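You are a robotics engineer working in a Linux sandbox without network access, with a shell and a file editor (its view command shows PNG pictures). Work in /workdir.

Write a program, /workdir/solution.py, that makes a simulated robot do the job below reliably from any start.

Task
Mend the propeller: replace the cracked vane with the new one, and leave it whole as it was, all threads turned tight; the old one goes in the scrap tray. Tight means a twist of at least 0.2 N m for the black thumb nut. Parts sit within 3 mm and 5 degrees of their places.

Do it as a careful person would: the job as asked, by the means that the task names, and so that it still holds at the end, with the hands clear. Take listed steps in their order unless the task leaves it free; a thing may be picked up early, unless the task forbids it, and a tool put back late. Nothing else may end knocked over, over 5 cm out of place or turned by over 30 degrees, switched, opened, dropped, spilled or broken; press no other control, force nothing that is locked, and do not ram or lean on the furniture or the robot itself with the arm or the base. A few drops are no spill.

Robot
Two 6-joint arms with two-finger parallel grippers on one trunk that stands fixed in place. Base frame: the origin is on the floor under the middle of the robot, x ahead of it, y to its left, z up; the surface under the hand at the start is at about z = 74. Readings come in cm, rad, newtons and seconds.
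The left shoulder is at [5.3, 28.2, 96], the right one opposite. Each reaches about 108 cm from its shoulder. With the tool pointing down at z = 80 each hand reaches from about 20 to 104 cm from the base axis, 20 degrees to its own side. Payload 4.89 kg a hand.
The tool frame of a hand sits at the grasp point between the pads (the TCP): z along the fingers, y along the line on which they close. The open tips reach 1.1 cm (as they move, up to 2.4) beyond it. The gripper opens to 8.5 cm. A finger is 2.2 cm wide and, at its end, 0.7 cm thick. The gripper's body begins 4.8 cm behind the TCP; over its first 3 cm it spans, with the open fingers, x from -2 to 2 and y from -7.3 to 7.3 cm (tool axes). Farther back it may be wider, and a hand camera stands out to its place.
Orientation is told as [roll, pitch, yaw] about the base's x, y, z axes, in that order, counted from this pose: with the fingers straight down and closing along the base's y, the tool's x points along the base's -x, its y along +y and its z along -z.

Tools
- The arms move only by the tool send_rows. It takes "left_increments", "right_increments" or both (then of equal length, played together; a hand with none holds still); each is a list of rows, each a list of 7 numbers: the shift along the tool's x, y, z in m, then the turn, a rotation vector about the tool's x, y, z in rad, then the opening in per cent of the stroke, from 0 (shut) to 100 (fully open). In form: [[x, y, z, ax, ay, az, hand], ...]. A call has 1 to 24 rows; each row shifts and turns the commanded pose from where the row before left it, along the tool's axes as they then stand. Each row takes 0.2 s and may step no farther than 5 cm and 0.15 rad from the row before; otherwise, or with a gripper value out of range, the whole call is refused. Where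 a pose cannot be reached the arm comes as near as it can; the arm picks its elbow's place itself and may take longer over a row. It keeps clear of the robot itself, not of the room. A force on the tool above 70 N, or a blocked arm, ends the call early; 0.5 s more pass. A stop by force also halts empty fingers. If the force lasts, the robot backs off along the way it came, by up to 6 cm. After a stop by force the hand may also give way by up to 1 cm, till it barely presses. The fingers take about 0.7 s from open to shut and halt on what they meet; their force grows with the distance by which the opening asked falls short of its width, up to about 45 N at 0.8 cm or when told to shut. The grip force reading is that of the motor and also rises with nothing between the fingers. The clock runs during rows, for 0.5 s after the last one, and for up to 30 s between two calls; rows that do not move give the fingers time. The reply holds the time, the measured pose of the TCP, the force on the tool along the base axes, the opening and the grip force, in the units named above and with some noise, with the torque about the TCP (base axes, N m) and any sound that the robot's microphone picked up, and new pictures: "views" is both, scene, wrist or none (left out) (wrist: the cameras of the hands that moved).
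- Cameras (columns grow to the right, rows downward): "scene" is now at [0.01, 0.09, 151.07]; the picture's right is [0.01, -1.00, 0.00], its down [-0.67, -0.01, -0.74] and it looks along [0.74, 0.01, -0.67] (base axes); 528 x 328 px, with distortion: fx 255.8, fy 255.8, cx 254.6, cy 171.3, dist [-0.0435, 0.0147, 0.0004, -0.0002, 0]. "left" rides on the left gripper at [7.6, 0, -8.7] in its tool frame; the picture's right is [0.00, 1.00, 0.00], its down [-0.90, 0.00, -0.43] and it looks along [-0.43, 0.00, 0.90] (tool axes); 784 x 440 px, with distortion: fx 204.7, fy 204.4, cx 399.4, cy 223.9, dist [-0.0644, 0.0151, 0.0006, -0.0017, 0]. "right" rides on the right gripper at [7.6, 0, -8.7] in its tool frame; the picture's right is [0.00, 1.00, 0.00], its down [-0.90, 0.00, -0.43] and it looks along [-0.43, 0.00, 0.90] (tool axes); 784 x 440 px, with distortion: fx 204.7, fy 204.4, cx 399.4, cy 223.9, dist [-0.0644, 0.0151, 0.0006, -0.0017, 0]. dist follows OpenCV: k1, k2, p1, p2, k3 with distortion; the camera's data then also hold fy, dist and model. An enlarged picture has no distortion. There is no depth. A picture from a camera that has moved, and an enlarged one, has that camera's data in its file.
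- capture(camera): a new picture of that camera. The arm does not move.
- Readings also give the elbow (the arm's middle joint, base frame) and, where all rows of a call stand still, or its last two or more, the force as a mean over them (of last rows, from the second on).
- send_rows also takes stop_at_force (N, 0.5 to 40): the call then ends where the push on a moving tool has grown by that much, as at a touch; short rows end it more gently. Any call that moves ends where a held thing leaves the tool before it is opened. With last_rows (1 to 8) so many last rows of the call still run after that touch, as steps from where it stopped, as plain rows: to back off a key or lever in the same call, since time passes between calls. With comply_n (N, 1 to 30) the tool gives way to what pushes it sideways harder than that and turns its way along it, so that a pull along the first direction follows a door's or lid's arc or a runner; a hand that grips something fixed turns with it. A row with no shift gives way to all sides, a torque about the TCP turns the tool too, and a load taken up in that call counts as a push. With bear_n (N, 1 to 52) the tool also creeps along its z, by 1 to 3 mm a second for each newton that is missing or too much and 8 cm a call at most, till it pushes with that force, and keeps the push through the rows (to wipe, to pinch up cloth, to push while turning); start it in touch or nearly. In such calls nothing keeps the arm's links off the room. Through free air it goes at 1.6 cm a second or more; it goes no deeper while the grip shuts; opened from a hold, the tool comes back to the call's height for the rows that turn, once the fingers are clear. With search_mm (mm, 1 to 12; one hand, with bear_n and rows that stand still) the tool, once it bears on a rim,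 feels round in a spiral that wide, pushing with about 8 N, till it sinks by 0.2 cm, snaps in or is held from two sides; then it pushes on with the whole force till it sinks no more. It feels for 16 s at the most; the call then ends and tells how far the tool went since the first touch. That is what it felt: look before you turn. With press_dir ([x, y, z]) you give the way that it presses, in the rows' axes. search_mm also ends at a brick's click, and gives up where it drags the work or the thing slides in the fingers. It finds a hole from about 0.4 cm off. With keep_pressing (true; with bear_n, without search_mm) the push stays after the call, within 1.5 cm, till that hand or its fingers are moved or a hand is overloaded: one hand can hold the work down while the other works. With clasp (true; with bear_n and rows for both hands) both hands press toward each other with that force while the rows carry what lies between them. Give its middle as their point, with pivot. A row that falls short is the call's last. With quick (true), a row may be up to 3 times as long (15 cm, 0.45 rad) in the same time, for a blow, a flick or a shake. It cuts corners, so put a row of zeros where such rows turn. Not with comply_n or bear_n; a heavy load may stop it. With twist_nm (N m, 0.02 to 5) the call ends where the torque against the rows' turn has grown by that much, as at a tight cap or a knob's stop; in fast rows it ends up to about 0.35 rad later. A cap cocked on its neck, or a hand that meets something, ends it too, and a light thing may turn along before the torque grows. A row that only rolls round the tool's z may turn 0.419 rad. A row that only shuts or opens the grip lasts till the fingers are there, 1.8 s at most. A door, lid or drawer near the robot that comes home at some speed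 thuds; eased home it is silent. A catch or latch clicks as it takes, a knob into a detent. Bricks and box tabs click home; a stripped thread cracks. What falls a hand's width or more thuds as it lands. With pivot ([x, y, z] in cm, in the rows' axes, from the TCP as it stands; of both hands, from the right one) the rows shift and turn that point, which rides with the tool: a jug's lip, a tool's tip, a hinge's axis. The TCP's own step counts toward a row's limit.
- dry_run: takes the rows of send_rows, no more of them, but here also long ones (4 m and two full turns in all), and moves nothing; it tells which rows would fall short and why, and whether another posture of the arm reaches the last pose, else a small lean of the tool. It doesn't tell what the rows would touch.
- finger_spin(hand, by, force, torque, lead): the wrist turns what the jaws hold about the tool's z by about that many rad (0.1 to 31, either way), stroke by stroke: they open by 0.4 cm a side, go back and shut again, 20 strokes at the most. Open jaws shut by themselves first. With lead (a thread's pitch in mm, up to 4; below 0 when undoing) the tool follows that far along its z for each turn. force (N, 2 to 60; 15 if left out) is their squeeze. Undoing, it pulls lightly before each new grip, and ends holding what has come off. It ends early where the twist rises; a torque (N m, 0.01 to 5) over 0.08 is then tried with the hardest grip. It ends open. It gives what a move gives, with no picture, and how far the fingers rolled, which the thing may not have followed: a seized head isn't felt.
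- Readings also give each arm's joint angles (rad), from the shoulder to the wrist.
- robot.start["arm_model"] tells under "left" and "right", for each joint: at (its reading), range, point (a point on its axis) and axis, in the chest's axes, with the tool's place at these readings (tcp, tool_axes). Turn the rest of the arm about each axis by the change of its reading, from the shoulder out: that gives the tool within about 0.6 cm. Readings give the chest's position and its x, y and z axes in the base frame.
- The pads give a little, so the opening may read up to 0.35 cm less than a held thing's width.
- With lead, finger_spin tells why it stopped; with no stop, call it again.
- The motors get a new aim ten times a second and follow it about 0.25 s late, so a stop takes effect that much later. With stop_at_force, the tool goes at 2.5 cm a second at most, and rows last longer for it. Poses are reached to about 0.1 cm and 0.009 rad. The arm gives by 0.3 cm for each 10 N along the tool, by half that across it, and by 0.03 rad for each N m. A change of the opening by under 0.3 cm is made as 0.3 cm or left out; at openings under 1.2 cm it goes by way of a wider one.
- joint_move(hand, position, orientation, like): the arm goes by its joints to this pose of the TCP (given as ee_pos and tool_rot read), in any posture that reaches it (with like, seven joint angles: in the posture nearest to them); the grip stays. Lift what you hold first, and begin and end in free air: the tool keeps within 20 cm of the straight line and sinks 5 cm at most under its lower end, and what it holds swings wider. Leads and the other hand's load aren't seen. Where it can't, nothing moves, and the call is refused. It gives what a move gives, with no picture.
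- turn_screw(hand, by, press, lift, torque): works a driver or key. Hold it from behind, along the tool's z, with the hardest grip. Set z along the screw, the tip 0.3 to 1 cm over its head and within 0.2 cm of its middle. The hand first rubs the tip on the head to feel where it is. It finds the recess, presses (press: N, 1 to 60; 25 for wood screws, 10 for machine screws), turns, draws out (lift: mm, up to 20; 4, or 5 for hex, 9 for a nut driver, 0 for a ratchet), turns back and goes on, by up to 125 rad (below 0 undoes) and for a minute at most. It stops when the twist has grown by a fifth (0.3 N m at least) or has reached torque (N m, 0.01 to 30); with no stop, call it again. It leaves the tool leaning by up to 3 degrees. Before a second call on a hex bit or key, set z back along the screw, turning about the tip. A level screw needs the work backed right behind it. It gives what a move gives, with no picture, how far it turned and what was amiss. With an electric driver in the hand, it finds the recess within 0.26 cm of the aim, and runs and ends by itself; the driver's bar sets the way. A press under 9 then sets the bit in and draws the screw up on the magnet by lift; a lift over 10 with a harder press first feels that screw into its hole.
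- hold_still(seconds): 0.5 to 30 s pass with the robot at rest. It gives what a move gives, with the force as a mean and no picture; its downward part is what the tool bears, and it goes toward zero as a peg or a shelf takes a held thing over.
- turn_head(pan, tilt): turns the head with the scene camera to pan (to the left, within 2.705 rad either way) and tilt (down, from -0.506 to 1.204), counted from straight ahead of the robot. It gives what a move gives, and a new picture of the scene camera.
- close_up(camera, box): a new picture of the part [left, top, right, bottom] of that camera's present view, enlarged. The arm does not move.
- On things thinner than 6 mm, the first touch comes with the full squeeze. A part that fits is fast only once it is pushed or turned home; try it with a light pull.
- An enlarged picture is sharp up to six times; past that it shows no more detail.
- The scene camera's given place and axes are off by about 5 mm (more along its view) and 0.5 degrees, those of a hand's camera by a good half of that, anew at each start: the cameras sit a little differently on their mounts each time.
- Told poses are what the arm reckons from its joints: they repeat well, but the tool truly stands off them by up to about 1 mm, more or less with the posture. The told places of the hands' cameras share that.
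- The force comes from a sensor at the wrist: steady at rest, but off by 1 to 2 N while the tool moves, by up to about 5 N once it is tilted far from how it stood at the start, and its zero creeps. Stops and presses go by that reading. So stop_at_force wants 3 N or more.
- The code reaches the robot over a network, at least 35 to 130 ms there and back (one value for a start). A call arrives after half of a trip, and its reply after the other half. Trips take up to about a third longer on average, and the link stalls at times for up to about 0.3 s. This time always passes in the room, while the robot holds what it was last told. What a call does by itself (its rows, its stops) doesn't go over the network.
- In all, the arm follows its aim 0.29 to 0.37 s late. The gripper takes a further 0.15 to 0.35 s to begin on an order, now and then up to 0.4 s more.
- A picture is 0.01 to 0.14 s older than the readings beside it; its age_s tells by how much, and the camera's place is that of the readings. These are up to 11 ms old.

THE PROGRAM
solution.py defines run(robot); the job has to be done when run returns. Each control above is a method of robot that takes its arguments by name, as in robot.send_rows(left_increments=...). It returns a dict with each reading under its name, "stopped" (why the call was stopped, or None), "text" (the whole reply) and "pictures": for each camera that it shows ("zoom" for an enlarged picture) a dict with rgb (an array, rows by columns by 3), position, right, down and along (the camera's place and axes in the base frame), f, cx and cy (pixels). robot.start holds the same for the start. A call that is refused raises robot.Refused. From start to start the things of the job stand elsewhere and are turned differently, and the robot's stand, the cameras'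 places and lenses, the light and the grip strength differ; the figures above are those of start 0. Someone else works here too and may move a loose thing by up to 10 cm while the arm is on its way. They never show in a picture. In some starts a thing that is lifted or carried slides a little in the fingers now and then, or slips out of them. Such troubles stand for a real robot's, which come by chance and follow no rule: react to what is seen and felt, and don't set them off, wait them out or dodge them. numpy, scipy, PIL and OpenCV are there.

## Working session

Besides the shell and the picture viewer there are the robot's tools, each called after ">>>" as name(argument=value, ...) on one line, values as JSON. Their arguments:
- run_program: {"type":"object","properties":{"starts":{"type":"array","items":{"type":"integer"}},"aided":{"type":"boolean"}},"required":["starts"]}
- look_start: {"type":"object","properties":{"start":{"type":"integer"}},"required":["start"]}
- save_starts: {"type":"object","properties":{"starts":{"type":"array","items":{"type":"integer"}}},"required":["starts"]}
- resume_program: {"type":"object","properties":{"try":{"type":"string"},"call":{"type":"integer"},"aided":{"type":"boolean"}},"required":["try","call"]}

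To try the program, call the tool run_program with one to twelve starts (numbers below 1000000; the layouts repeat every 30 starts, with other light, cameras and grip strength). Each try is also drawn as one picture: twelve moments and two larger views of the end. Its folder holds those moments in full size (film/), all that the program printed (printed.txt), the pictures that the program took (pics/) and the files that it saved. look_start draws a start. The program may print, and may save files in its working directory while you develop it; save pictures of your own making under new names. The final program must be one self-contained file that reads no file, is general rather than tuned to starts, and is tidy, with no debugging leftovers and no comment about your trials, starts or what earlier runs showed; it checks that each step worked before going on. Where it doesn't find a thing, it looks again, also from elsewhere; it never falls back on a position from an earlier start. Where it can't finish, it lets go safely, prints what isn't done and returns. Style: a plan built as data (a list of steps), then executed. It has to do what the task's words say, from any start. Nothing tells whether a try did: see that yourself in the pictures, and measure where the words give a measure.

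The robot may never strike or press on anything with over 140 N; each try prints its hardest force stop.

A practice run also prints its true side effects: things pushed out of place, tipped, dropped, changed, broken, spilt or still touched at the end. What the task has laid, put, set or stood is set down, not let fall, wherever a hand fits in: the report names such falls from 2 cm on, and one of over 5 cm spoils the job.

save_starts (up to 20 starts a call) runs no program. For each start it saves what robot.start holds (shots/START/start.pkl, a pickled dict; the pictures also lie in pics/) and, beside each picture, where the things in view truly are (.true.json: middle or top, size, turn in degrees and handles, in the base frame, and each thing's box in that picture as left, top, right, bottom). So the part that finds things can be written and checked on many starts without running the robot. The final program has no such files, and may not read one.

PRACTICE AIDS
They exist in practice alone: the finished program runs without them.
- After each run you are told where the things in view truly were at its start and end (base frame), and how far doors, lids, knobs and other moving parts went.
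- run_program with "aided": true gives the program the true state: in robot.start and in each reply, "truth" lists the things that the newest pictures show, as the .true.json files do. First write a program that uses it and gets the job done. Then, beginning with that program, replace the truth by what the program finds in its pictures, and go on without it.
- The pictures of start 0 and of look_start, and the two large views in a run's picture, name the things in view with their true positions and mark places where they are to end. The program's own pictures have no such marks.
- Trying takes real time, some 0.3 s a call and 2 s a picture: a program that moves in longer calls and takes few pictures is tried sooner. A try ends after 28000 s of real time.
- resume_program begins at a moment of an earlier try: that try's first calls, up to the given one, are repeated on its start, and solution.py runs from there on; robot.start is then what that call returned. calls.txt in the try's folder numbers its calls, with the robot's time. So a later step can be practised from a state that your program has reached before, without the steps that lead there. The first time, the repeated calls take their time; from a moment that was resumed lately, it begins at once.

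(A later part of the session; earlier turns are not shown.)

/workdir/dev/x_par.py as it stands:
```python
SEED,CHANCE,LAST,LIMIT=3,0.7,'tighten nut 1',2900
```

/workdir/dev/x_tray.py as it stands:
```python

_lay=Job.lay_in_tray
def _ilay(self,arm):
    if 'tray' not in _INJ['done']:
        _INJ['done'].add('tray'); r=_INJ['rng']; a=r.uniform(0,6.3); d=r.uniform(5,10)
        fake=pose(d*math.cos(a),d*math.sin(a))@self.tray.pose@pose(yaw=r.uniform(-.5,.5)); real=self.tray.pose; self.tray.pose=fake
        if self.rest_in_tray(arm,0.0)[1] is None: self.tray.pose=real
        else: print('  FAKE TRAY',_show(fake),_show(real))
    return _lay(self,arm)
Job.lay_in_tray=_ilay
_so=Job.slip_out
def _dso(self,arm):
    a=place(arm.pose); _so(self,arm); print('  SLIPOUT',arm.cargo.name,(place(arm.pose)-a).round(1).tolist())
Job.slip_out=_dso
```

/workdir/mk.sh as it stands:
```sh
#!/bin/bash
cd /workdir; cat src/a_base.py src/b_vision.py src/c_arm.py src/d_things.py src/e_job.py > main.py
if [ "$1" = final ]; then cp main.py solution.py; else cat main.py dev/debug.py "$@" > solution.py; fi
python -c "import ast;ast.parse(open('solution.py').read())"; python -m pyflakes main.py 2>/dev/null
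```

```bash
cd /workdir; cat src/b_vision.py
```

```text
# ---------------------------------------------------------------------- vision

class View:
    """A picture, its camera, and the bodies that stand in its way."""

    def __init__(self, picture, correction=None, screens=()):
        self.rgb = picture["rgb"].astype(np.float32)
        self.told = np.eye(4)
        self.told[:3] = np.column_stack([picture[key] for key in ("right", "down", "along", "position")])
        self.camera = self.told if correction is None else self.told @ correction
        self.reaches = (1.2, 0.7, 0.4) if correction is None else (0.8, 0.4, 0.2, 0.12)
        self.focal = np.array([picture["f"], picture.get("fy", picture["f"])])
        self.centre = np.array([picture["cx"], picture["cy"]])
        self.distortion = picture.get("dist")
        self.clear = np.ones(self.rgb.shape[:2], np.uint8)
        self.inks = {}
        self.screen(screens)

    def screen(self, bodies):
        """Leave out the parts of the picture that these convex bodies cover."""
        for body in bodies:
            if apply(inverse(self.camera), body)[:, 2].min() > 1:
                fill(self.clear, self.project(body), 0)

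    def project(self, points, camera=None):
        local = apply(inverse(self.camera if camera is None else camera), points)
        flat = local[..., :2] / np.maximum(local[..., 2:], 0.3)
        if self.distortion is not None:
            k1, k2, p1, p2, k3 = self.distortion
            x, y = np.clip(flat[..., 0], -4, 4), np.clip(flat[..., 1], -4, 4)
            r2 = x * x + y * y
            gain = 1 + r2 * (k1 + r2 * (k2 + r2 * k3))
            flat = np.stack([x * gain + 2 * p1 * x * y + p2 * (r2 + 2 * x * x),
                             y * gain + 2 * p2 * x * y + p1 * (r2 + 2 * y * y)], -1)
        return self.centre + self.focal * flat

    def scale(self, points):
        """Pixels per cm at these points."""
        return self.focal[0] / np.maximum(apply(inverse(self.camera), points)[..., 2], 0.3)

    def sharpness(self, points):
        """A measure of how well the picture shows these points; 0 where it does not."""
        pixels = self.project(np.atleast_2d(points))
        clear = self.sample(self.clear.astype(np.float32), pixels.reshape(-1, *pixels.shape[-2:])) > 0.99
        slant = 1 + np.sum(((pixels - self.centre) / self.focal) ** 2, -1)
        return np.squeeze(clear * self.scale(points) / slant)

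    def ink(self, name):
        """A channel that is about 1 higher inside a part of that ink than outside it."""
        if name not in self.inks:
            red, green, blue = cv2.split(self.rgb)
            if name in ("yellow", "blade"):
                channel = (red - blue) / 130
            elif name == "grey":
                channel = np.log(red + 25) * 1.3
            elif name == "bore":
                channel = -np.log(red + green + blue + 25) * 1.5
            elif name == "red":
                channel = np.log((red + 10) / (green + 10)) * 0.6
            elif name == "black":
                most, least = self.rgb.max(2) + 12, self.rgb.min(2) + 12
                channel = 1.5 * least / most - 0.9 * np.log(most)
            else:
                channel = -np.log(red + green + blue + 45)
            self.inks[name] = channel
        return self.inks[name]

    def sample(self, image, pixels):
        pixels = np.clip(pixels, -1e4, 1e4).astype(np.float32)
        return cv2.remap(image, pixels[..., 0], pixels[..., 1], cv2.INTER_LINEAR)


def fill(image, pixels, value):
    hull = cv2.convexHull(np.round(np.clip(pixels, -8000, 8000) * 8).astype(np.int32))
    cv2.fillConvexPoly(image, hull, value, shift=3)


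def closed(mask, size):
    """The mask with its gaps of less than size cells filled."""
    padded = np.pad(mask.astype(np.uint8), size)
    return cv2.morphologyEx(padded, cv2.MORPH_CLOSE, np.ones((size, size), np.uint8))[size:-size, size:-size] > 0


def colours(rgb):
    red, green, blue = np.moveaxis(rgb + 8.0, -1, 0)
    warm, cool = np.log(red / green), np.log(blue / green)
    glare = (green > 215) & (warm > 0) & (cool < -0.12)
    bench = (warm < -0.2) & (cool < -0.04)
    dark, neutral = 72, -0.2
    if bench.any():
        dark, neutral = 1.2 * np.percentile(green[bench], 75), 0.55 * np.median(warm[bench])
    return {"green": bench,
            "green or blue": warm < -0.2,
            "yellow": (warm > -0.05) & (warm < 0.6) & (cool < -0.5) & (red > 60) | glare,
            "red": (warm > 0.7) & (red > 45),
            "grey": (abs(warm) < 0.2) & (abs(cool) < 0.35) & (green > 55),
            "black": (warm > neutral) & (warm < 0.45) & (cool > -0.45) & (np.maximum(red, blue) < dark)}


class Plan:
    """Pictures laid onto a level plane: a map of colours, with rows along x and columns along y."""

    def __init__(self, views, centre, half, z, scale):
        self.scale, self.z = scale, z
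        half = np.broadcast_to(half, 2)
        self.corner = np.array(centre[:2]) - half
        rows, columns = np.indices((2 * half * scale).astype(int) + 1)
        self.points = np.dstack([self.corner[0] + rows / scale, self.corner[1] + columns / scale,
                                 np.full(rows.shape, z)])
        self.seen = np.zeros(rows.shape, bool)
        rgb = np.zeros(rows.shape + (3,), np.float32)
        sharpest = np.zeros(rows.shape)
        for view in views:
            pixels, sharpness = view.project(self.points), view.sharpness(self.points)
            better = sharpness > sharpest
            blur = max(0.5, 0.4 * float(view.scale([*centre[:2], z])) / scale)
            rgb[better] = view.sample(cv2.GaussianBlur(view.rgb, (0, 0), min(blur, 6)), pixels)[better]
            sharpest[better] = sharpness[better]
            self.seen |= better
        self.rgb = rgb
        self.colour = {name: mask & self.seen for name, mask in colours(rgb).items()}

    def hide(self, mask):
        self.seen &= ~mask
        self.colour = {name: found & self.seen for name, found in self.colour.items()}

    def match(self, patches, yaws, allowed, ground, fringe):
        """The best (score, pose) for patches [(points, colour)] with the ground's colour beyond their fringe."""
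        size = int((max(np.hypot(*points[:, :2].T).max() for points, _ in patches) + fringe + 2) * self.scale)
        best = (-1.0, None)

        def count(mask, canvas):
            return cv2.filter2D(mask.astype(np.float32), -1, canvas.astype(np.float32),
                                borderType=cv2.BORDER_CONSTANT)

        for yaw in yaws:
            stencil = {}
            for points, colour in patches:
                canvas = stencil.setdefault(colour, np.zeros((2 * size + 1,) * 2, np.uint8))
                fill(canvas, size + apply(pose(yaw=yaw), points)[:, 1::-1] * self.scale, 1)
            body = np.max(list(stencil.values()), 0)
            distance = cv2.distanceTransform(1 - body, cv2.DIST_L2, 5) / self.scale
            border = (distance > fringe) & (distance < fringe + 1.4)
            inside = sum(count(self.colour[name], canvas) for name, canvas in stencil.items())
            inside /= count(self.seen, body) + 0.2 * body.sum()
            around = count(self.colour[ground], border) / (count(self.seen, border) + 0.2 * border.sum())
            score = cv2.GaussianBlur(1.44 * inside * around, (0, 0), 0.1 + 0.6 * fringe * self.scale)
            score[~allowed] = -1
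            cell = np.unravel_index(score.argmax(), score.shape)
            if score[cell] > best[0]:
                best = (float(score[cell]), pose(*self.points[cell][:2], BENCH, yaw))
        return best

    def at(self, layer, points):
        """The values of one of the map's layers at these points; those of its border beyond it."""
        cells = np.round((points[..., :2] - self.corner) * self.scale).clip(0, np.array(layer.shape) - 1).astype(int)
        return layer[cells[..., 0], cells[..., 1]]

    def distance(self, point):
        return np.hypot(self.points[..., 0] - point[0], self.points[..., 1] - point[1])

    def within(self, point, distance):
        return self.distance(point) <= distance

    def depth(self, mask):
        """How far each place lies inside the mask."""
        return distance_transform_edt(np.pad(mask, 1))[1:-1, 1:-1] / self.scale


def outline(view, parts, frame):
    """Visible outline points of the parts: (ink, points in the parts' frame, outward normals in the picture)."""
    shapes = [view.project(apply(frame, part.points)) for part in parts]
    height, width = view.clear.shape
    polygons = [cv2.convexHull(shape.astype(np.float32), returnPoints=False)[:, 0] for shape in shapes]
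    for index, part in enumerate(parts):
        if part.ink is None:
            continue
        first, second = polygons[index], np.roll(polygons[index], -1)
        sides = shapes[index][second] - shapes[index][first]
        lengths = np.linalg.norm(sides, axis=1) + 1e-9
        run = np.r_[0, np.cumsum(lengths)]
        scale = float(view.scale(apply(frame, part.points.mean(0))))
        stations = np.linspace(0, run[-1], int(np.clip(run[-1] / max(3, 0.15 * scale), 12, 70)), endpoint=False)
        stations += 0.5 * stations[1]
        side = np.searchsorted(run, stations) - 1
        share = ((stations - run[side]) / lengths[side])[:, None]
        points = part.points[first[side]] * (1 - share) + part.points[second[side]] * share
        pixels = view.project(apply(frame, points))
        normals = (sides / lengths[:, None])[side] @ [[0, -1], [1, 0]]
        normals *= np.sign(np.sum(normals * (pixels - shapes[index].mean(0)), 1))[:, None]
        mask = view.clear.copy()
        for other, shape in zip(parts, shapes):
            if other is not part and (other.layer >= part.layer or {other.ink, part.ink} == {"yellow", "blade"}):
                fill(mask, shape, 0)
        keep = np.all((pixels > 4) & (pixels < [width - 5, height - 5]), 1)
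        for step in (1.5, 1.5 + 0.12 * scale):
            keep &= view.sample(mask, (pixels + step * normals)[None])[0] > 0
        if keep.any():
            yield part.ink, points[keep], normals[keep]


def find_edges(view, ink, pixels, normals, reach):
    """How far along its normal each outline point's edge lies, in pixels; NaN where none shows."""
    steps = np.linspace(-1, 1, 41)
    reach = np.maximum(reach, 3.0)
    line = pixels[:, None] + (reach[:, None] * steps * 1.25)[..., None] * normals[:, None]
    across = (normals @ [[0, 1], [-1, 0]])[:, None]
    profile = np.mean([view.sample(view.ink(ink), line + k * across) for k in (-1.5, 0, 1.5)], 0)
    spacing = float(np.median(reach)) * 1.25 / 20
    width = max(1.0, 1.1 / spacing)
    drop = -gaussian_filter1d(profile, width, axis=1, order=1, mode="nearest") * width * 2.5
    peak = np.clip((drop * (1 - 0.6 * steps ** 2)).argmax(1), 1, 39)
    rows = np.arange(len(peak))
    before, here, after = drop[rows, peak - 1], drop[rows, peak], drop[rows, peak + 1]
    fraction = np.clip(0.5 * (after - before) / np.maximum(2 * here - before - after, 1e-6), -1, 1)
    offsets = (peak + fraction - 20) / 20 * reach * 1.25
    return np.where((here > 0.12) & (abs(offsets) < 1.1 * reach), offsets, np.nan)


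Fit = namedtuple("Fit", "pose share count correction")
WEIGHTS = {"blade": 0.25, "black": 1.5, "hole": 1.5, "bore": 1.5}
CAMERA_SPREAD = np.array([0.3, 0.3, 0.4, 0.006, 0.006, 0.006])


def fit(views, parts, start, spread, reaches=(0.5, 0.25, 0.12), calibrate=False):
    """Lay the parts' outline on the edges in the views.

    spread says how far each of the six freedoms may be off start, in the parts' frame (0 holds it).
    share tells how much of the visible outline was found.  calibrate also solves for the camera's mount.
    """
    spread = np.r_[spread, CAMERA_SPREAD if calibrate else np.zeros(6)]
    loose = spread > 0
    values = np.zeros(12)
    mount = inverse(views[0].told) @ views[0].camera

    def misses(free, marks):
        trial = np.zeros(12)
        trial[loose] = free
        frame, correction = start @ twist(trial[:6]), mount @ twist(trial[6:])
        return np.concatenate([np.sum((view.project(apply(frame, points), view.told @ correction) - targets)
                                      * normals, 1) / scale for view, points, normals, targets, scale in marks])

    share = count = 0
    for reach in reaches:
        frame, marks, weights, count = start @ twist(values[:6]), [], [], 0
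        for view in views:
            view.camera = view.told @ mount @ twist(values[6:])
            for ink, points, normals in outline(view, parts, frame):
                pixels, scale = view.project(apply(frame, points)), view.scale(apply(frame, points))
                slack = 0.3 if ink == "blade" else 0
                offsets = find_edges(view, ink, pixels, normals, max(reach, slack) * scale)
                found = ~np.isnan(offsets)
                count += len(found)
                marks.append((view, points[found], normals[found],
                              (pixels + offsets[:, None] * normals)[found], scale[found]))
                weights.append(np.full(found.sum(), WEIGHTS.get(ink, 1.0)))
        if sum(map(len, weights)) < 8:
            return Fit(frame, 0.0, count, mount)
        weights = np.concatenate(weights)
        noise = 0.3 * reach

        def cost(free):
            errors = misses(free, marks) * weights / noise
            softened = np.sign(errors) * np.sqrt(np.log1p(errors ** 2))
            return np.r_[softened, free / spread[loose]]

        values[loose] = least_squares(cost, values[loose], x_scale=spread[loose], max_nfev=20).x
        share = float(np.sum(abs(misses(values[loose], marks)) * np.minimum(weights, 1) < 0.6 * reach)) / count
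    return Fit(start @ twist(values[:6]), share, count, mount @ twist(values[6:]))


def novelty(view, colour, known, bench):
    """A picture that is high where the colour shows though no known body of it stands, and low where it lacks.

    known lists (points of a convex body, colour); bench is the map on which "open" marks where to look.
    """
    areas = {shade: np.zeros_like(view.clear) for shade in ("yellow", "grey", "black", "red", "blue")}
    for points, shade in known:
        if apply(inverse(view.camera), points)[:, 2].min() > 1:
            fill(areas[shade], view.project(grown(points, 0.15)), 1)
    covered, hub = np.any(list(areas.values()), 0), areas["grey"] > 0
    rgb = cv2.GaussianBlur(view.rgb, (0, 0), 1.0)
    shows = colours(rgb)[colour]
    if colour == "black" and hub.any():
        shows &= ~hub | (rgb[..., 1] < 0.6 * np.percentile(rgb[..., 1][hub], 75))
    pixels = np.dstack(np.indices(view.clear.shape)[::-1])
    rays = np.dstack([(pixels - view.centre) / view.focal, np.ones(view.clear.shape)]) @ view.camera[:3, :3].T
    ground = place(view.camera) + rays * (BENCH - view.camera[2, 3]) / np.minimum(rays[..., 2:], -0.01)
    fresh = np.where(areas[colour], 0.0 if colour == "black" else 0.3, bench.at(bench.colour["open"], ground) | covered)
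    value = np.where(shows, fresh, np.where(covered, -0.3, -1.0))
    return (value * view.clear).astype(np.float32)


def guess_poses(views, images, points, near, distance, steepest, solids):
    """Poses outside the solids at which a body's points fall on the high parts of the images: [(score, pose)]."""
    random = np.random.default_rng(0)
    middle, count = points.mean(0), 12000
    size = np.linalg.norm(points - middle, axis=1).max()
    spots = np.c_[near[:2] + random.uniform(-distance, distance, (count, 2)), random.uniform(-1, 3, count)]
    tilts = np.arccos(random.uniform(math.cos(steepest), 1, count))
    yaws = random.uniform(-math.pi, math.pi, (2, count))
    turns = Rotation.from_euler("ZYZ", np.c_[yaws[0], tilts, yaws[1]]).as_matrix()
    for step in np.geomspace(0.4 * math.sqrt(size), 0.05, 12):
        spots[:, 2] = np.clip(spots[:, 2], 0, 3.6)
        offsets = (points - middle) @ turns.transpose(0, 2, 1)
        centres = np.c_[spots[:, :2], BENCH + spots[:, 2] - offsets[..., 2].min(1)]
        blurred = [cv2.GaussianBlur(image, (0, 0), max(0.7, 0.5 * step * float(view.scale(near))))
                   for view, image in zip(views, images)]
        scores = np.mean([view.sample(image, view.project(centres[:, None] + offsets)).mean(1)
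                          for view, image in zip(views, blurred)], 0)
        scores[turns[:, 2, 2] < math.cos(steepest)] = -1
        order = np.argsort(-scores)
        kinds = np.round(np.c_[centres / size, 2.5 * turns[:, :, 2], turns[:, :2, 0]])[order]
        best = order[np.sort(np.unique(kinds, axis=0, return_index=True)[1])[:900]]
        best = best[~buried((centres[best, None] + offsets[best])[:, ::len(points) // 10], solids)]
        rivals = np.tril(np.linalg.norm(centres[best, None] - centres[best], axis=2) < 2.5, -1).sum(1)
        best = best[rivals < 10][:50]
        guesses = [(scores[k], pose(*centres[k]) @ twist(np.r_[0, 0, 0, cv2.Rodrigues(turns[k])[0][:, 0]])
                    @ pose(*-middle)) for k in best]
        parents = np.repeat(best, 60)
        noise = step * random.normal(size=(len(parents), 6)) * (np.arange(len(parents)) % 60 > 0)[:, None]
        noise *= random.uniform(0.2, 1, (len(parents), 1))
        spots, turns = spots[parents] + noise[:, :3], turned(noise[:, 3:] * 1.5 / size) @ turns[parents]
    return guesses


def crack_share(view, vane):
    """How much of the blade is covered by dark lines; None if too little of it is in sight."""
    face = np.array([[blade_point(a, b) for b in np.linspace(-0.8, 0.8, 5)] for a in np.linspace(0.1, 0.92, 5)])
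    pixels = view.project(apply(vane, cv2.resize(face, (90, 150))))
    seen = view.sample(view.clear, pixels) > 0
    if seen.mean() < 0.6:
        return None
    red = cv2.GaussianBlur(view.sample(view.rgb[..., 0], pixels), (0, 0), 0.7)
    around = cv2.morphologyEx(red, cv2.MORPH_CLOSE, np.ones((9, 9), np.uint8))
    return float(np.mean(((red < 0.68 * around) & (around > 60))[seen]))
```

```bash
cd /workdir; ./mk.sh dev/x_par.py dev/inject.py dev/x_tray.py; awk 'length>120' main.py; wc -l solution.py
```

```text
2425 solution.py
```

>>> run_program(starts=[28,5,9,17,24,11], aided=true)

```text
start 28: the program ran to its end; ended at 1432 s after 688 calls; force stops 0; side effects: none; picture: runs/035_start28/film.png
truly, at the start (base frame, cm): propeller hub middle [87.1, -22.0, 76.3], turned -74.0 degrees; vane middle [89.6, -30.5, 75.5], turned -74.0 degrees; vane middle [95.6, -24.1, 75.5], turned -14.0 degrees; vane middle [93.2, -15.7, 75.5], turned 46.0 degrees; vane middle [84.7, -13.6, 75.5], turned 106.0 degrees; vane middle [78.6, -19.9, 75.5], turned 166.0 degrees; vane middle [86.3, -50.5, 75.4], turned 0.0 degrees; clamp plate middle [87.1, -22.0, 77.2], turned -74.0 degrees; black thumb nut middle [89.8, -24.6, 78.0], turned -74.0 degrees; black thumb nut middle [88.0, -18.3, 78.0], turned -74.0 degrees; black thumb nut middle [83.5, -23.1, 78.0], turned -74.0 degrees; cracked vane middle [81.0, -28.4, 75.5], turned -134.0 degrees; scrap tray top [96.5, 21.3, 74.4], turned -53.0 degrees
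truly, at the end (base frame, cm): propeller hub middle [88.2, -23.7, 76.3], turned -118.0 degrees; vane middle [84.1, -31.5, 75.4], turned -118.0 degrees; vane middle [92.8, -31.3, 75.4], turned -59.0 degrees; vane middle [97.0, -23.4, 75.3], turned 2.0 degrees; vane middle [92.4, -16.0, 75.3], turned 62.0 degrees; vane middle [83.6, -16.2, 75.3], turned 122.0 degrees; vane middle [79.4, -24.0, 75.3], turned -178.0 degrees; clamp plate middle [87.8, -22.7, 79.3], turned -120.0 degrees; black thumb nut middle [78.9, -0.9, 75.1], turned 111.0 degrees; black thumb nut middle [82.8, -38.4, 75.1], turned 114.0 degrees; black thumb nut middle [85.4, -43.0, 75.1], turned 80.0 degrees; cracked vane middle [96.6, 21.2, 75.1], turned -140.0 degrees; scrap tray top [96.5, 21.3, 74.4], turned -53.0 degrees
INJECT thumb nut r=4.8
take off nut 1: the thumb nut slipped out of the fingers
INJECT thumb nut r=3.8
take off nut 3: the thumb nut slipped out of the fingers
INJECT clamp plate r=7.3
take off the clamp plate: the clamp plate slipped out of the fingers
INJECT cracked vane r=22.7
put the cracked vane in the scrap tray: the cracked vane slipped out of the fingers
INJECT new vane r=6.9
fit the new vane: the new vane slipped out of the fingers
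fit the new vane: the new vane slipped out of the fingers
INJECT clamp plate r=0.0
put the clamp plate back: the clamp plate slipped out of the fingers
put the clamp plate back: the clamp plate is nowhere to be seen
put the clamp plate back: the clamp plate is nowhere to be seen
put the clamp plate back: how the clamp plate lies could not be made out
put the clamp plate back: how the clamp plate lies could not be made out
put the clamp plate back: how the clamp plate lies could not be made out
put the clamp plate back: the clamp plate is nowhere to be seen
put the clamp plate back: how the clamp plate lies could not be made out
Not done: put the clamp plate back; put nut 1 on its stud; run nut 1 down; put nut 2 on its stud; run nut 2 down; put nut 3 on its stud; run nut 3 down; bring t

start 5: the program ran to its end; ended at 1744 s after 795 calls; force stops 0; side effects: none; picture: runs/035_start5/film.png
truly, at the start (base frame, cm): propeller hub middle [85.5, -12.2, 76.3], turned -119.0 degrees; vane middle [81.1, -19.9, 75.5], turned -119.0 degrees; vane middle [89.9, -19.8, 75.5], turned -60.0 degrees; vane middle [94.3, -12.1, 75.5], turned 1.0 degrees; vane middle [89.8, -4.6, 75.5], turned 61.0 degrees; vane middle [81.0, -4.6, 75.5], turned 121.0 degrees; vane middle [86.3, -45.5, 75.4], turned 0.0 degrees; clamp plate middle [85.4, -12.2, 77.2], turned -119.0 degrees; black thumb nut middle [85.5, -16.0, 78.0], turned -119.0 degrees; black thumb nut middle [88.7, -10.3, 78.0], turned -119.0 degrees; black thumb nut middle [82.2, -10.4, 78.0], turned -119.0 degrees; cracked vane middle [76.7, -12.3, 75.5], turned -179.0 degrees; scrap tray top [81.3, 20.4, 74.4], turned -83.0 degrees; scrap tray middle [81.3, 20.4, 75.7], turned -83.0 degrees
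truly, at the end (base frame, cm): propeller hub middle [85.4, -11.6, 76.3], turned -126.0 degrees; vane middle [80.3, -18.7, 75.5], turned -125.0 degrees; vane middle [89.2, -19.6, 75.5], turned -64.0 degrees; vane middle [94.2, -12.4, 75.5], turned -4.0 degrees; vane middle [90.6, -4.4, 75.5], turned 54.0 degrees; vane middle [81.6, -3.6, 75.5], turned 116.0 degrees; vane middle [76.6, -10.7, 75.5], turned 175.0 degrees; clamp plate middle [85.3, -11.6, 77.3], turned -125.0 degrees; black thumb nut middle [85.0, -15.4, 78.0], turned 59.0 degrees; black thumb nut middle [88.8, -10.0, 78.0], turned 67.0 degrees; black thumb nut middle [82.3, -9.4, 78.0], turned 24.0 degrees; cracked vane middle [81.2, 20.2, 75.1], turned 8.0 degrees; scrap tray top [81.3, 20.4, 74.4], turned -83.0 degrees
INJECT thumb nut r=8.1
take off nut 3: the thumb nut slipped out of the fingers
INJECT clamp plate r=5.6
take off the clamp plate: the clamp plate slipped out of the fingers
INJECT new vane r=6.7
fit the new vane: the new vane slipped out of the fingers
INJECT clamp plate r=16.2
put the clamp plate back: the clamp plate slipped out of the fingers
INJECT thumb nut r=15.4
put nut 1 on its stud: the thumb nut slipped out of the fingers
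INJECT thumb nut r=10.5
put nut 2 on its stud: the thumb nut slipped out of the fingers
Not done: tighten nut 1; tighten nut 2; tighten nut 3; check that nut 1 is still tight; check that nut 2 is still tight; check that nut 3 is still tight; releas

start 9: the program ran to its end; ended at 1471 s after 667 calls; force stops 0; side effects: none; picture: runs/035_start9/film.png
truly, at the start (base frame, cm): propeller hub middle [77.3, 0.0, 76.3], turned -84.0 degrees; vane middle [78.2, -8.7, 75.5], turned -84.0 degrees; vane middle [85.3, -3.5, 75.5], turned -24.0 degrees; vane middle [84.4, 5.2, 75.5], turned 36.0 degrees; vane middle [76.3, 8.8, 75.5], turned 96.0 degrees; vane middle [69.2, 3.6, 75.5], turned 156.0 degrees; vane middle [81.3, -35.5, 75.4], turned 0.0 degrees; clamp plate middle [77.3, 0.0, 77.2], turned -84.0 degrees; black thumb nut middle [79.5, -3.0, 78.0], turned -84.0 degrees; black thumb nut middle [78.8, 3.5, 78.0], turned -84.0 degrees; black thumb nut middle [73.5, -0.4, 78.0], turned -84.0 degrees; cracked vane middle [70.2, -5.2, 75.5], turned -144.0 degrees; scrap tray top [80.3, 31.4, 74.4], turned -101.0 degrees; scrap tray middle [80.3, 31.4, 75.7], turned -101.0 degrees
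truly, at the end (base frame, cm): propeller hub middle [77.2, 0.0, 76.3], turned -81.0 degrees; vane middle [78.5, -8.6, 75.5], turned -81.0 degrees; vane middle [85.4, -3.1, 75.5], turned -21.0 degrees; vane middle [84.1, 5.5, 75.5], turned 39.0 degrees; vane middle [75.9, 8.7, 75.5], turned 99.0 degrees; vane middle [69.0, 3.2, 75.5], turned 159.0 degrees; vane middle [70.4, -5.5, 75.5], turned -141.0 degrees; clamp plate middle [77.2, 0.0, 77.2], turned -80.0 degrees; black thumb nut middle [79.6, -2.9, 78.0], turned 80.0 degrees; black thumb nut middle [78.6, 3.6, 78.0], turned -69.0 degrees; black thumb nut middle [73.5, -0.6, 78.0], turned 91.0 degrees; cracked vane middle [80.3, 31.7, 75.1], turned -11.0 degrees; scrap tray top [80.3, 31.4, 74.4], turned -101.0 degrees; scrap tray middle [80.3, 31.4, 75.7], turned -101.0 degrees
INJECT thumb nut r=11.5
take off nut 1: the thumb nut slipped out of the fingers
INJECT thumb nut r=10.6
take off nut 3: the thumb nut slipped out of the fingers
INJECT clamp plate r=11.6
put the clamp plate back: the clamp plate slipped out of the fingers
INJECT thumb nut r=8.8
put nut 2 on its stud: the thumb nut slipped out of the fingers
INJECT thumb nut r=5.1
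put nut 3 on its stud: the thumb nut slipped out of the fingers
Not done: tighten nut 1; tighten nut 2; tighten nut 3; check that nut 1 is still tight; check that nut 2 is still tight; check that nut 3 is still tight; releas

start 17: the program ran to its end; ended at 2053 s after 973 calls; force stops 0; side effects: none; picture: runs/035_start17/film.png
truly, at the start (base frame, cm): propeller hub middle [80.1, -8.9, 76.3], turned -86.0 degrees; vane middle [80.7, -17.7, 75.5], turned -86.0 degrees; vane middle [88.0, -12.8, 75.5], turned -26.0 degrees; vane middle [87.4, -4.0, 75.5], turned 34.0 degrees; vane middle [79.5, -0.2, 75.5], turned 94.0 degrees; vane middle [72.2, -5.1, 75.5], turned 154.0 degrees; vane middle [81.3, -40.5, 75.4], turned 0.0 degrees; clamp plate middle [80.1, -8.9, 77.2], turned -86.0 degrees; black thumb nut middle [82.2, -12.1, 78.0], turned -86.0 degrees; black thumb nut middle [81.8, -5.5, 78.0], turned -86.0 degrees; black thumb nut middle [76.3, -9.2, 78.0], turned -86.0 degrees; cracked vane middle [72.8, -13.9, 75.5], turned -146.0 degrees; scrap tray top [86.8, 32.6, 74.4], turned -95.0 degrees; scrap tray middle [86.8, 32.6, 75.7], turned -95.0 degrees
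truly, at the end (base frame, cm): propeller hub middle [80.1, -8.9, 76.3], turned -91.0 degrees; vane middle [80.0, -17.7, 75.5], turned -91.0 degrees; vane middle [87.6, -13.4, 75.5], turned -31.0 degrees; vane middle [87.8, -4.7, 75.5], turned 29.0 degrees; vane middle [80.3, -0.1, 75.5], turned 89.0 degrees; vane middle [72.6, -4.3, 75.5], turned 149.0 degrees; vane middle [72.4, -13.1, 75.5], turned -151.0 degrees; clamp plate middle [80.1, -8.8, 77.2], turned -91.0 degrees; black thumb nut middle [76.3, -8.8, 78.0], turned -15.0 degrees; black thumb nut middle [82.0, -12.2, 78.0], turned -93.0 degrees; black thumb nut middle [82.1, -5.6, 78.0], turned 87.0 degrees; cracked vane middle [86.6, 32.5, 75.1], turned -4.0 degrees; scrap tray top [86.8, 32.6, 74.4], turned -95.0 degrees; scrap tray middle [86.8, 32.6, 75.7], turned -95.0 degrees
INJECT thumb nut r=3.8
take off nut 2: the thumb nut slipped out of the fingers
INJECT thumb nut r=7.8
take off nut 3: the thumb nut slipped out of the fingers
INJECT cracked vane r=19.7
put the cracked vane in the scrap tray: the cracked vane slipped out of the fingers
put the cracked vane in the scrap tray: the cracked vane does not come free
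INJECT new vane r=16.3
fit the new vane: the new vane slipped out of the fingers
INJECT clamp plate r=8.7
put the clamp plate back: the clamp plate slipped out of the fingers
INJECT thumb nut r=0.6
put nut 1 on its stud: the thumb nut slipped out of the fingers
INJECT thumb nut r=6.5
put nut 2 on its stud: the thumb nut slipped out of the fingers
INJECT thumb nut r=6.7
put nut 3 on its stud: the thumb nut slipped out of the fingers
put nut 3 on its stud: the thumb nut slipped out of the fingers
Not done: tighten nut 1; tighten nut 2; tighten nut 3; check that nut 1 is still tight; check that nut 2 is still tight; check that nut 3 is still tight; releas

start 24: the program ran to its end; ended at 1985 s after 870 calls; force stops 0; side effects: none; picture: runs/035_start24/film.png
truly, at the start (base frame, cm): propeller hub middle [80.9, -13.7, 76.3], turned -135.0 degrees; vane middle [74.7, -19.9, 75.5], turned -135.0 degrees; vane middle [83.2, -22.2, 75.5], turned -75.0 degrees; vane middle [89.4, -16.0, 75.5], turned -15.0 degrees; vane middle [87.1, -7.5, 75.5], turned 45.0 degrees; vane middle [78.6, -5.2, 75.5], turned 105.0 degrees; vane middle [81.3, -35.5, 75.4], turned 0.0 degrees; clamp plate middle [80.9, -13.7, 77.2], turned -135.0 degrees; black thumb nut middle [79.9, -17.4, 78.0], turned -135.0 degrees; black thumb nut middle [84.5, -12.7, 78.0], turned -135.0 degrees; black thumb nut middle [78.2, -11.0, 78.0], turned -135.0 degrees; cracked vane middle [72.4, -11.4, 75.5], turned 165.0 degrees; scrap tray top [75.6, 16.0, 74.4], turned 61.0 degrees; scrap tray middle [75.6, 16.0, 75.7], turned 61.0 degrees
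truly, at the end (base frame, cm): propeller hub middle [80.8, -13.5, 76.3], turned -131.0 degrees; vane middle [74.9, -20.1, 75.5], turned -131.0 degrees; vane middle [83.5, -21.8, 75.5], turned -71.0 degrees; vane middle [89.3, -15.3, 75.5], turned -12.0 degrees; vane middle [86.6, -6.9, 75.5], turned 48.0 degrees; vane middle [77.9, -5.1, 75.5], turned 108.0 degrees; vane middle [72.1, -11.7, 75.5], turned 168.0 degrees; clamp plate middle [80.7, -13.4, 77.2], turned -131.0 degrees; black thumb nut middle [80.0, -17.2, 78.0], turned -14.0 degrees; black thumb nut middle [84.4, -12.3, 78.0], turned 56.0 degrees; black thumb nut middle [77.9, -11.0, 78.0], turned 153.0 degrees; cracked vane middle [76.0, 16.2, 75.1], turned -28.0 degrees; scrap tray top [75.6, 16.0, 74.4], turned 61.0 degrees
INJECT thumb nut r=6.3
take off nut 1: the thumb nut slipped out of the fingers
INJECT thumb nut r=2.9
take off nut 2: the thumb nut slipped out of the fingers
INJECT thumb nut r=12.1
take off nut 3: the thumb nut slipped out of the fingers
INJECT cracked vane r=9.5
put the cracked vane in the scrap tray: the cracked vane slipped out of the fingers
put the cracked vane in the scrap tray: the fingers met something on their way to the cracked vane
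put the cracked vane in the scrap tray: the fingers shut to 1.4 cm instead of 1.1
INJECT new vane r=6.7
fit the new vane: the new vane slipped out of the fingers
INJECT thumb nut r=8.8
put nut 1 on its stud: the thumb nut slipped out of the fingers
INJECT thumb nut r=8.1
put nut 3 on its stud: the thumb nut slipped out of the fingers
Not done: tighten nut 1; tighten nut 2; tighten nut 3; check that nut 1 is still tight; check that nut 2 is still tight; check that nut 3 is still tight; releas

start 11: the program ran to its end; ended at 1110 s after 488 calls; force stops 0; side effects: none; picture: runs/035_start11/film.png
truly, at the start (base frame, cm): propeller hub middle [78.5, 5.7, 76.3], turned -47.0 degrees; vane middle [84.5, -0.8, 75.5], turned -47.0 degrees; vane middle [87.1, 7.6, 75.5], turned 12.0 degrees; vane middle [81.2, 14.1, 75.5], turned 73.0 degrees; vane middle [72.6, 12.2, 75.5], turned 132.0 degrees; vane middle [69.9, 3.8, 75.5], turned -167.0 degrees; vane middle [81.3, -40.5, 75.4], turned 0.0 degrees; clamp plate middle [78.5, 5.7, 77.2], turned -47.0 degrees; black thumb nut middle [82.2, 4.6, 78.0], turned -47.0 degrees; black thumb nut middle [77.7, 9.4, 78.0], turned -47.0 degrees; black thumb nut middle [75.7, 3.1, 78.0], turned -47.0 degrees; cracked vane middle [75.9, -2.7, 75.5], turned -107.0 degrees; scrap tray top [83.8, 33.9, 74.4], turned -92.0 degrees; scrap tray middle [83.8, 33.9, 75.7], turned -92.0 degrees
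truly, at the end (base frame, cm): propeller hub middle [78.4, 5.4, 76.3], turned -47.0 degrees; vane middle [84.4, -1.0, 75.3], turned -47.0 degrees; vane middle [87.1, 7.4, 75.4], turned 12.0 degrees; vane middle [81.0, 13.8, 75.3], turned 73.0 degrees; vane middle [72.4, 11.8, 75.3], turned 133.0 degrees; vane middle [69.8, 3.4, 75.3], turned -167.0 degrees; vane middle [81.3, -40.5, 75.4], turned 0.0 degrees; clamp plate middle [80.5, 11.4, 77.6], turned -53.0 degrees; black thumb nut middle [91.1, 22.7, 75.1], turned 177.0 degrees; black thumb nut middle [68.0, 25.5, 75.1], turned 132.0 degrees; black thumb nut middle [73.5, -16.5, 75.1], turned 107.0 degrees; cracked vane middle [75.9, -3.0, 75.3], turned -107.0 degrees; scrap tray top [83.9, 33.9, 74.4], turned -91.0 degrees; scrap tray middle [83.9, 33.9, 75.7], turned -91.0 degrees
INJECT thumb nut r=10.0
take off nut 1: the thumb nut slipped out of the fingers
INJECT thumb nut r=3.8
take off nut 3: the thumb nut slipped out of the fingers
INJECT clamp plate r=3.0
take off the clamp plate: the clamp plate slipped out of the fingers
take off the clamp plate: the clamp plate does not come free
take off the clamp plate: the clamp plate does not come free
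take off the clamp plate: the clamp plate does not come free
take off the clamp plate: the clamp plate does not come free
take off the clamp plate: the clamp plate does not come free
take off the clamp plate: the clamp plate does not come free
take off the clamp plate: the clamp plate does not come free
Not done: take off the clamp plate; put the cracked vane in the scrap tray; fit the new vane; put the clamp plate back; put nut 1 on its stud; run nut 1 down; p
```

```bash
cd /workdir; grep -n -A45 "INJECT clamp plate r=0.0" runs/035_start28/log.txt | cut -c1-200; echo; grep -n -A40 "INJECT clamp plate r=3.0" runs/035_start11/log.txt | cut -c1-200; cat dev/debug.py
```

```text
194:INJECT clamp plate r=0.0
195-put the clamp plate back: the clamp plate slipped out of the fingers
196-    #525 match propeller 0.56 [88.3, -23.79, 74.0, 4.0]
197-    make_out 0.00 [87.24, -22.11, 74.0, 23.1, 0.0, 0.0]
198-    #527 match clamp plate 0.24 [95.24, -33.45, 74.0, 0.0]
199-    #529 match clamp plate 0.28 [93.58, -21.45, 74.0, 0.0]
200-    #531 match clamp plate 0.40 [110.24, -31.11, 74.0, 0.0]
201-    #533 match clamp plate 0.39 [110.91, -32.45, 74.0, 0.0]
202-  LOC #533 clamp plate None mid [87.2, -22.1, 74.3] tilt 0 r 0.1 cpu 7 | ([87.8, -22.7, 79.3], 24, 5.09)
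203-put the clamp plate back: the clamp plate is nowhere to be seen
204-    #541 match propeller 0.58 [88.3, -23.79, 74.0, 4.0]
205-    make_out 0.00 [87.24, -22.11, 74.0, 23.1, 0.0, 0.0]
206-    #543 match clamp plate 0.28 [93.58, -34.45, 74.0, 0.0]
207-    #545 match clamp plate 0.28 [93.91, -21.45, 74.0, 0.0]
208-    #547 match clamp plate 0.40 [110.24, -31.11, 74.0, 0.0]
209-    #549 match clamp plate 0.39 [110.91, -32.11, 74.0, 0.0]
210-  LOC #549 clamp plate None mid [87.2, -22.1, 74.3] tilt 0 r 0.1 cpu 8 | ([87.8, -22.7, 79.3], 24, 5.09)
211-put the clamp plate back: the clamp plate is nowhere to be seen
212-    #557 match propeller 0.60 [88.3, -23.79, 74.0, 4.0]
213-    make_out 0.00 [87.24, -22.11, 74.0, 23.1, 0.0, 0.0]
214-    #559 match clamp plate 0.18 [91.91, -30.11, 74.0, 0.0]
215-    #561 match clamp plate 0.28 [93.58, -21.45, 74.0, 0.0]
216-    #563 match clamp plate 0.40 [110.24, -31.11, 74.0, 0.0]
217-    make_out 0.00 [110.24, -31.11, 74.0, 0.0, 0.0, 0.0]
218-    #570 match clamp plate 0.32 [109.91, -32.78, 74.0, 0.0]
219-    #572 match clamp plate 0.38 [110.24, -31.11, 74.0, 0.0]
220-    #574 match clamp plate 0.40 [110.91, -31.78, 74.0, 0.0]
221-    make_out 0.00 [110.91, -31.78, 74.0, 0.0, 0.0, 0.0]
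222-  LOC #580 clamp plate None mid [110.9, -31.8, 74.3] tilt 0 r 25.5 cpu 17 | ([87.8, -22.7, 79.3], 24, 25.33)
223-put the clamp plate back: how the clamp plate lies could not be made out
224-    #589 match propeller 0.33 [88.97, -25.12, 74.0, 0.0]
225-    make_out 0.00 [110.91, -31.78, 74.0, 0.0, 0.0, 0.0]
226-    #590 match clamp plate 0.41 [110.58, -31.45, 74.0, 0.0]
227-    make_out 0.00 [110.58, -31.45, 74.0, 0.0, 0.0, 0.0]
228-    #598 match clamp plate 0.32 [109.91, -32.78, 74.0, 0.0]
229-    #600 match clamp plate 0.38 [110.24, -31.11, 74.0, 0.0]
230-    #602 match clamp plate 0.40 [110.91, -31.78, 74.0, 0.0]
231-    make_out 0.00 [110.91, -31.78, 74.0, 0.0, 0.0, 0.0]
232-  LOC #608 clamp plate None mid [110.9, -31.8, 74.3] tilt 0 r 25.5 cpu 15 | ([87.8, -22.7, 79.3], 24, 25.33)
233-put the clamp plate back: how the clamp plate lies could not be made out
234-    #617 match propeller 0.33 [88.97, -25.12, 74.0, 0.0]
235-    make_out 0.00 [110.91, -31.78, 74.0, 0.0, 0.0, 0.0]
236-    #618 match clamp plate 0.41 [110.58, -31.45, 74.0, 0.0]
237-    make_out 0.00 [110.58, -31.45, 74.0, 0.0, 0.0, 0.0]
238-    #626 match clamp plate 0.32 [109.91, -32.78, 74.0, 0.0]
239-    #628 match clamp plate 0.38 [110.24, -31.11, 74.0, 0.0]

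127:INJECT clamp plate r=3.0
128-take off the clamp plate: the clamp plate slipped out of the fingers
129-    make_out 0.67 [80.31, 11.33, 76.75, -14.7, 15.7, -10.6]
130-    make_out 0.72 [80.32, 11.34, 76.75, 3.7, 18.2, -5.1]
131-  LOC #318 clamp plate True mid [80.4, 11.4, 77.0] tilt 19 r 6.3 cpu 12 | ([80.6, 11.5, 77.6], 19, 0.63)
132-  GRIP ([81.32, 11.7, 79.88, 80.9, 9.4, 16.4], 2.98, 0.0, 0.6)
133-      #320 settle 0 calls, off [0.02, -0.0, -0.01]
134-      load -0.99
135-  SLIPOUT clamp plate [0.0, 0.0, 0.0]
136-      load 3.42
137-take off the clamp plate: the clamp plate does not come free
138-    make_out 0.66 [80.32, 11.33, 76.72, -3.1, 17.6, -7.3]
139-    make_out 0.73 [80.31, 11.34, 76.76, -0.6, 18.0, -6.5]
140-  LOC #344 clamp plate True mid [80.4, 11.4, 77.0] tilt 19 r 6.3 cpu 13 | ([80.6, 11.5, 77.6], 19, 0.63)
141-  GRIP ([81.33, 11.7, 79.88, 119.9, -3.5, 18.8], 2.98, 0.0, 0.6)
142-      #347 settle 1 calls, off [0.03, -0.04, -0.03]
143-      load -1.23
144-  SLIPOUT clamp plate [0.0, 0.0, 0.0]
145-      load 3.26
146-take off the clamp plate: the clamp plate does not come free
147-    make_out 0.69 [80.25, 11.35, 76.73, -1.5, 17.9, -6.8]
148-    make_out 0.74 [80.25, 11.35, 76.74, -5.5, 17.3, -8.3]
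149-  LOC #371 clamp plate True mid [80.3, 11.4, 77.0] tilt 19 r 6.3 cpu 17 | ([80.5, 11.5, 77.6], 19, 0.63)
150-  GRIP ([81.27, 11.73, 79.86, 159.1, -14.6, 12.5], 2.98, 0.0, 0.6)
151-      #373 settle 0 calls, off [-0.02, 0.05, -0.0]
152-      load -1.42
153-  SLIPOUT clamp plate [0.0, 0.0, 0.0]
154-      load 3.31
155-take off the clamp plate: the clamp plate does not come free
156-    make_out 0.68 [80.24, 11.3, 76.73, 177.1, -17.8, 7.6]
157-    make_out 0.72 [80.23, 11.31, 76.74, 87.2, 7.9, 17.6]
158-  LOC #397 clamp plate True mid [80.3, 11.3, 77.0] tilt 19 r 6.3 cpu 11 | ([80.5, 11.5, 77.6], 19, 0.64)
159-  GRIP ([81.25, 11.69, 79.86, 42.1, 18.0, 6.9], 2.98, 0.0, 0.6)
160-      #399 settle 0 calls, off [-0.02, -0.04, 0.01]
161-      load -1.18
162-  SLIPOUT clamp plate [0.0, 0.0, 0.0]
163-      load 3.38
164-take off the clamp plate: the clamp plate does not come free
165-    make_out 0.69 [80.28, 11.28, 76.75, -92.1, -7.6, -18.1]
166-    make_out 0.72 [80.28, 11.28, 76.75, -90.1, -7.0, -18.4]
167-  LOC #423 clamp plate True mid [80.4, 11.3, 77.0] tilt 20 r 6.2 cpu 16 | ([80.6, 11.4, 77.6], 20, 0.64)


# ===== development wrapper =====
import pickle as _pk, sys as _sys, time as _time
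_T0=_time.process_time()
import builtins as _bi
def print(*a):
    t=' '.join(map(str,a))
    with open('log.txt','a') as f: f.write(t+'\n')
    if not t.startswith((' ','==','done','nut ')): _bi.print(t[:160])
def _show(T): return np.r_[T[:3,3].round(2),np.degrees(Rotation.from_matrix(T[:3,:3]).as_euler('xyz'))[::-1].round(1)].tolist()
_S={'n':0,'body':None,'truth':{}}
_call=Body.call
def _dcall(self,control,**kw):
    _S['n']+=1; _S['body']=self
    if self.readings['clock']>globals().get('LIMIT',1e9): raise SystemExit('time guard')
    r=_call(self,control,**kw)
    if r.get('stopped'):
        side='left' if 'left_increments' in kw else 'right'
        print('      #%d t%.0f STOP %s %s F%s'%(_S['n'],self.readings['clock'],r['stopped'][:100].split(';')[0],r.get(side+'_ee_pos'),r.get(side+'_ft_force')))
    for k,v in r.items():
        if ('sound' in k or 'heard' in k or 'out of reach' in k or 'short' in k): print('      #%d %s: %s'%(_S['n'],k,v))
    for l in r.get('text','').split('\n'):
        if any(w in l for w in ('thud','crack','click','microphone')) and 'cracked vane' not in l: print('      #%d TEXT %s'%(_S['n'],l[:200]))
    if r.get('truth'): _S['truth']=[t for t in r['truth'] if 'centre' in t]
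    return r
Body.call=_dcall
_fit=fit
def _near(p):
    if not _S['truth']: return ''
    t=min(_S['truth'],key=lambda t:np.linalg.norm(np.array(t['centre'])-p)); return ' | %s %s %s t%s'%(t['name'][-9:],t['centre'],t['yaw'],t['tilt'])
def fit(views,parts,start,spread,*a,**k):
    r=_fit(views,parts,start,spread,*a,**k)
    if _S.get('quiet'): return r
    who=_sys._getframe(1); name=who.f_code.co_name+':'+getattr(who.f_locals.get('self'),'name','')
    pts=np.concatenate([p.points for p in parts]); mid=apply(r.pose,(pts.max(0)+pts.min(0))/2)
    print('    #%d t%.0f fit %s %s sh %.2f n %d'%(_S['n'],_S['body'].readings['clock'],name,_show(r.pose),r.share,r.count)+_near(mid)+(' corr %s'%untwist(r.correction).round(4).tolist() if k.get('calibrate') else ''))
    return r
_match=Plan.match
def _dmatch(self,*a):
    r=_match(self,*a); print('    #%d match %s %.2f %s'%(_S['n'],_sys._getframe(1).f_locals.get('thing',Thing).name,r[0],None if r[1] is None else _show(r[1])[:4])); return r
Plan.match=_dmatch
_cs=Job.crack_shares
def _dcs(self,arm):
    r=_cs(self,arm); print('    cracks',r.round(4).tolist()); return r
Job.crack_shares=_dcs
_settle=Arm.settle
def _dsettle(self,target,within,tries=5):
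    n=_S['n']; _settle(self,target,within,tries); print('      #%d settle %d calls, off %s'%(_S['n'],_S['n']-n,(place(self.pose)-place(target)).round(2).tolist()))
Arm.settle=_dsettle
_roll=Arm.roll
def _droll(self,angle,gap,*a,**k):
    r=_roll(self,angle,gap,*a,**k)
    if gap==0: print('      #%d roll %.2f p %s F %s Tz %s gap %.2f'%(_S['n'],angle,self.reading('ee_pos').tolist(),self.reading('ft_force').tolist(),self.reading('ft_torque')[2],self.gap))
    return r
Arm.roll=_droll
_load=Arm.load
def _dload(self):
    r=_load(self); print('      load %.2f'%r); return r
Arm.load=_dload
_carry=carry_out
def _state(job):
    import copy
    d={k:v for k,v in job.__dict__.items() if k not in ('body','arms','worker','helper')}
    def plain(v):
        if isinstance(v,(Thing,Plan)): return ('obj',type(v).__name__,{a:b for a,b in v.__dict__.items()})
        if isinstance(v,list): return [plain(x) for x in v]
        return v
    d={k:plain(v) for k,v in d.items()}
    return dict(job=d,worker=job.worker and job.worker.side,arms={a.side:dict(correction=a.correction,asked_gap=a.asked_gap) for a in job.arms},n=_S['n'],start=job.body.robot.start)
def carry_out(job,step):
    i=[k for k,s in enumerate(PLAN) if s is step][0]
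    print('== step %d %s  (call %d, t %.0f, cpu %.0f)'%(i,step.title,_S['n'],job.body.readings['clock'],_time.process_time()-_T0))
    st=_state(job)
    if i>0: st['start']=None
    if i>1: st['job']['bench']=None
    _pk.dump(st,open('state%02d.pkl'%i,'wb'))
    return _carry(job,step)
_locate=Job.locate
_vr=Job.views_round
def _dvr(self,arm,point,radius):
    v=_vr(self,arm,point,radius); _S.setdefault('views',[]).append(v); return v
Job.views_round=_dvr
def _dlocate(self,arm,thing):
    _S['views']=[]; before=thing.pose; _S['quiet']=True; t0=_time.process_time()
    plain=None
    try: plain=_locate(self,arm,thing); return plain
    finally:
        _S['quiet']=False
        T=[t for t in _S['truth'] if t['name'][-4:]==thing.name[-4:]]
        pts=thing.points(); mid=apply(thing.pose,(pts.max(0)+pts.min(0))/2)
        t=min(T,key=lambda t:np.linalg.norm(np.array(t['centre'])-mid)) if T else None
        print('  LOC #%d %s mid %s tilt %.0f r %.1f cpu %.0f | %s'%(_S['n'],thing.name+' '+str(plain),mid.round(1).tolist(),np.degrees(tilt(thing.pose)),apart(mid,self.propeller.centre),_time.process_time()-t0,t and (t['centre'],t['tilt'],round(float(np.linalg.norm(t['centre']-mid)),2))))
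        for vs in _S['views']:
            for v in vs: v.inks={}
        _pk.dump(dict(views=[[dict(v.__dict__,rgb=v.rgb.astype(np.uint8)) for v in vs] for vs in _S['views']],kind=type(thing).__name__,name=thing.name,before=before,after=thing.pose,known=self.surroundings(thing),truth=_S['truth'],open=self.bench.colour['open']),open('loc%03d.pkl'%_S['n'],'wb'))
Job.locate=_dlocate
_bg=Job.best_grip
def _dbg(self,arm,thing,obstacles):
    r=_bg(self,arm,thing,obstacles); print('  GRIP',r[0] and (_show(r[0].hold@FINGERS_DOWN),r[0].width,round(r[0].drawback,2),round(float(r[1]),2))); return r
Job.best_grip=_dbg

_mo=Job.make_out
def _dmo(self,arm,thing,radius,distance):
    r=_mo(self,arm,thing,radius,distance); print('    make_out %.2f %s'%(r,_show(thing.pose))); return r
Job.make_out=_dmo
_drag=Job.drag
def _ddrag(self,shift,turn=0.0):
    print('  DRAG',np.round(shift,1).tolist(),round(turn,2)); return _drag(self,shift,turn)
Job.drag=_ddrag
```

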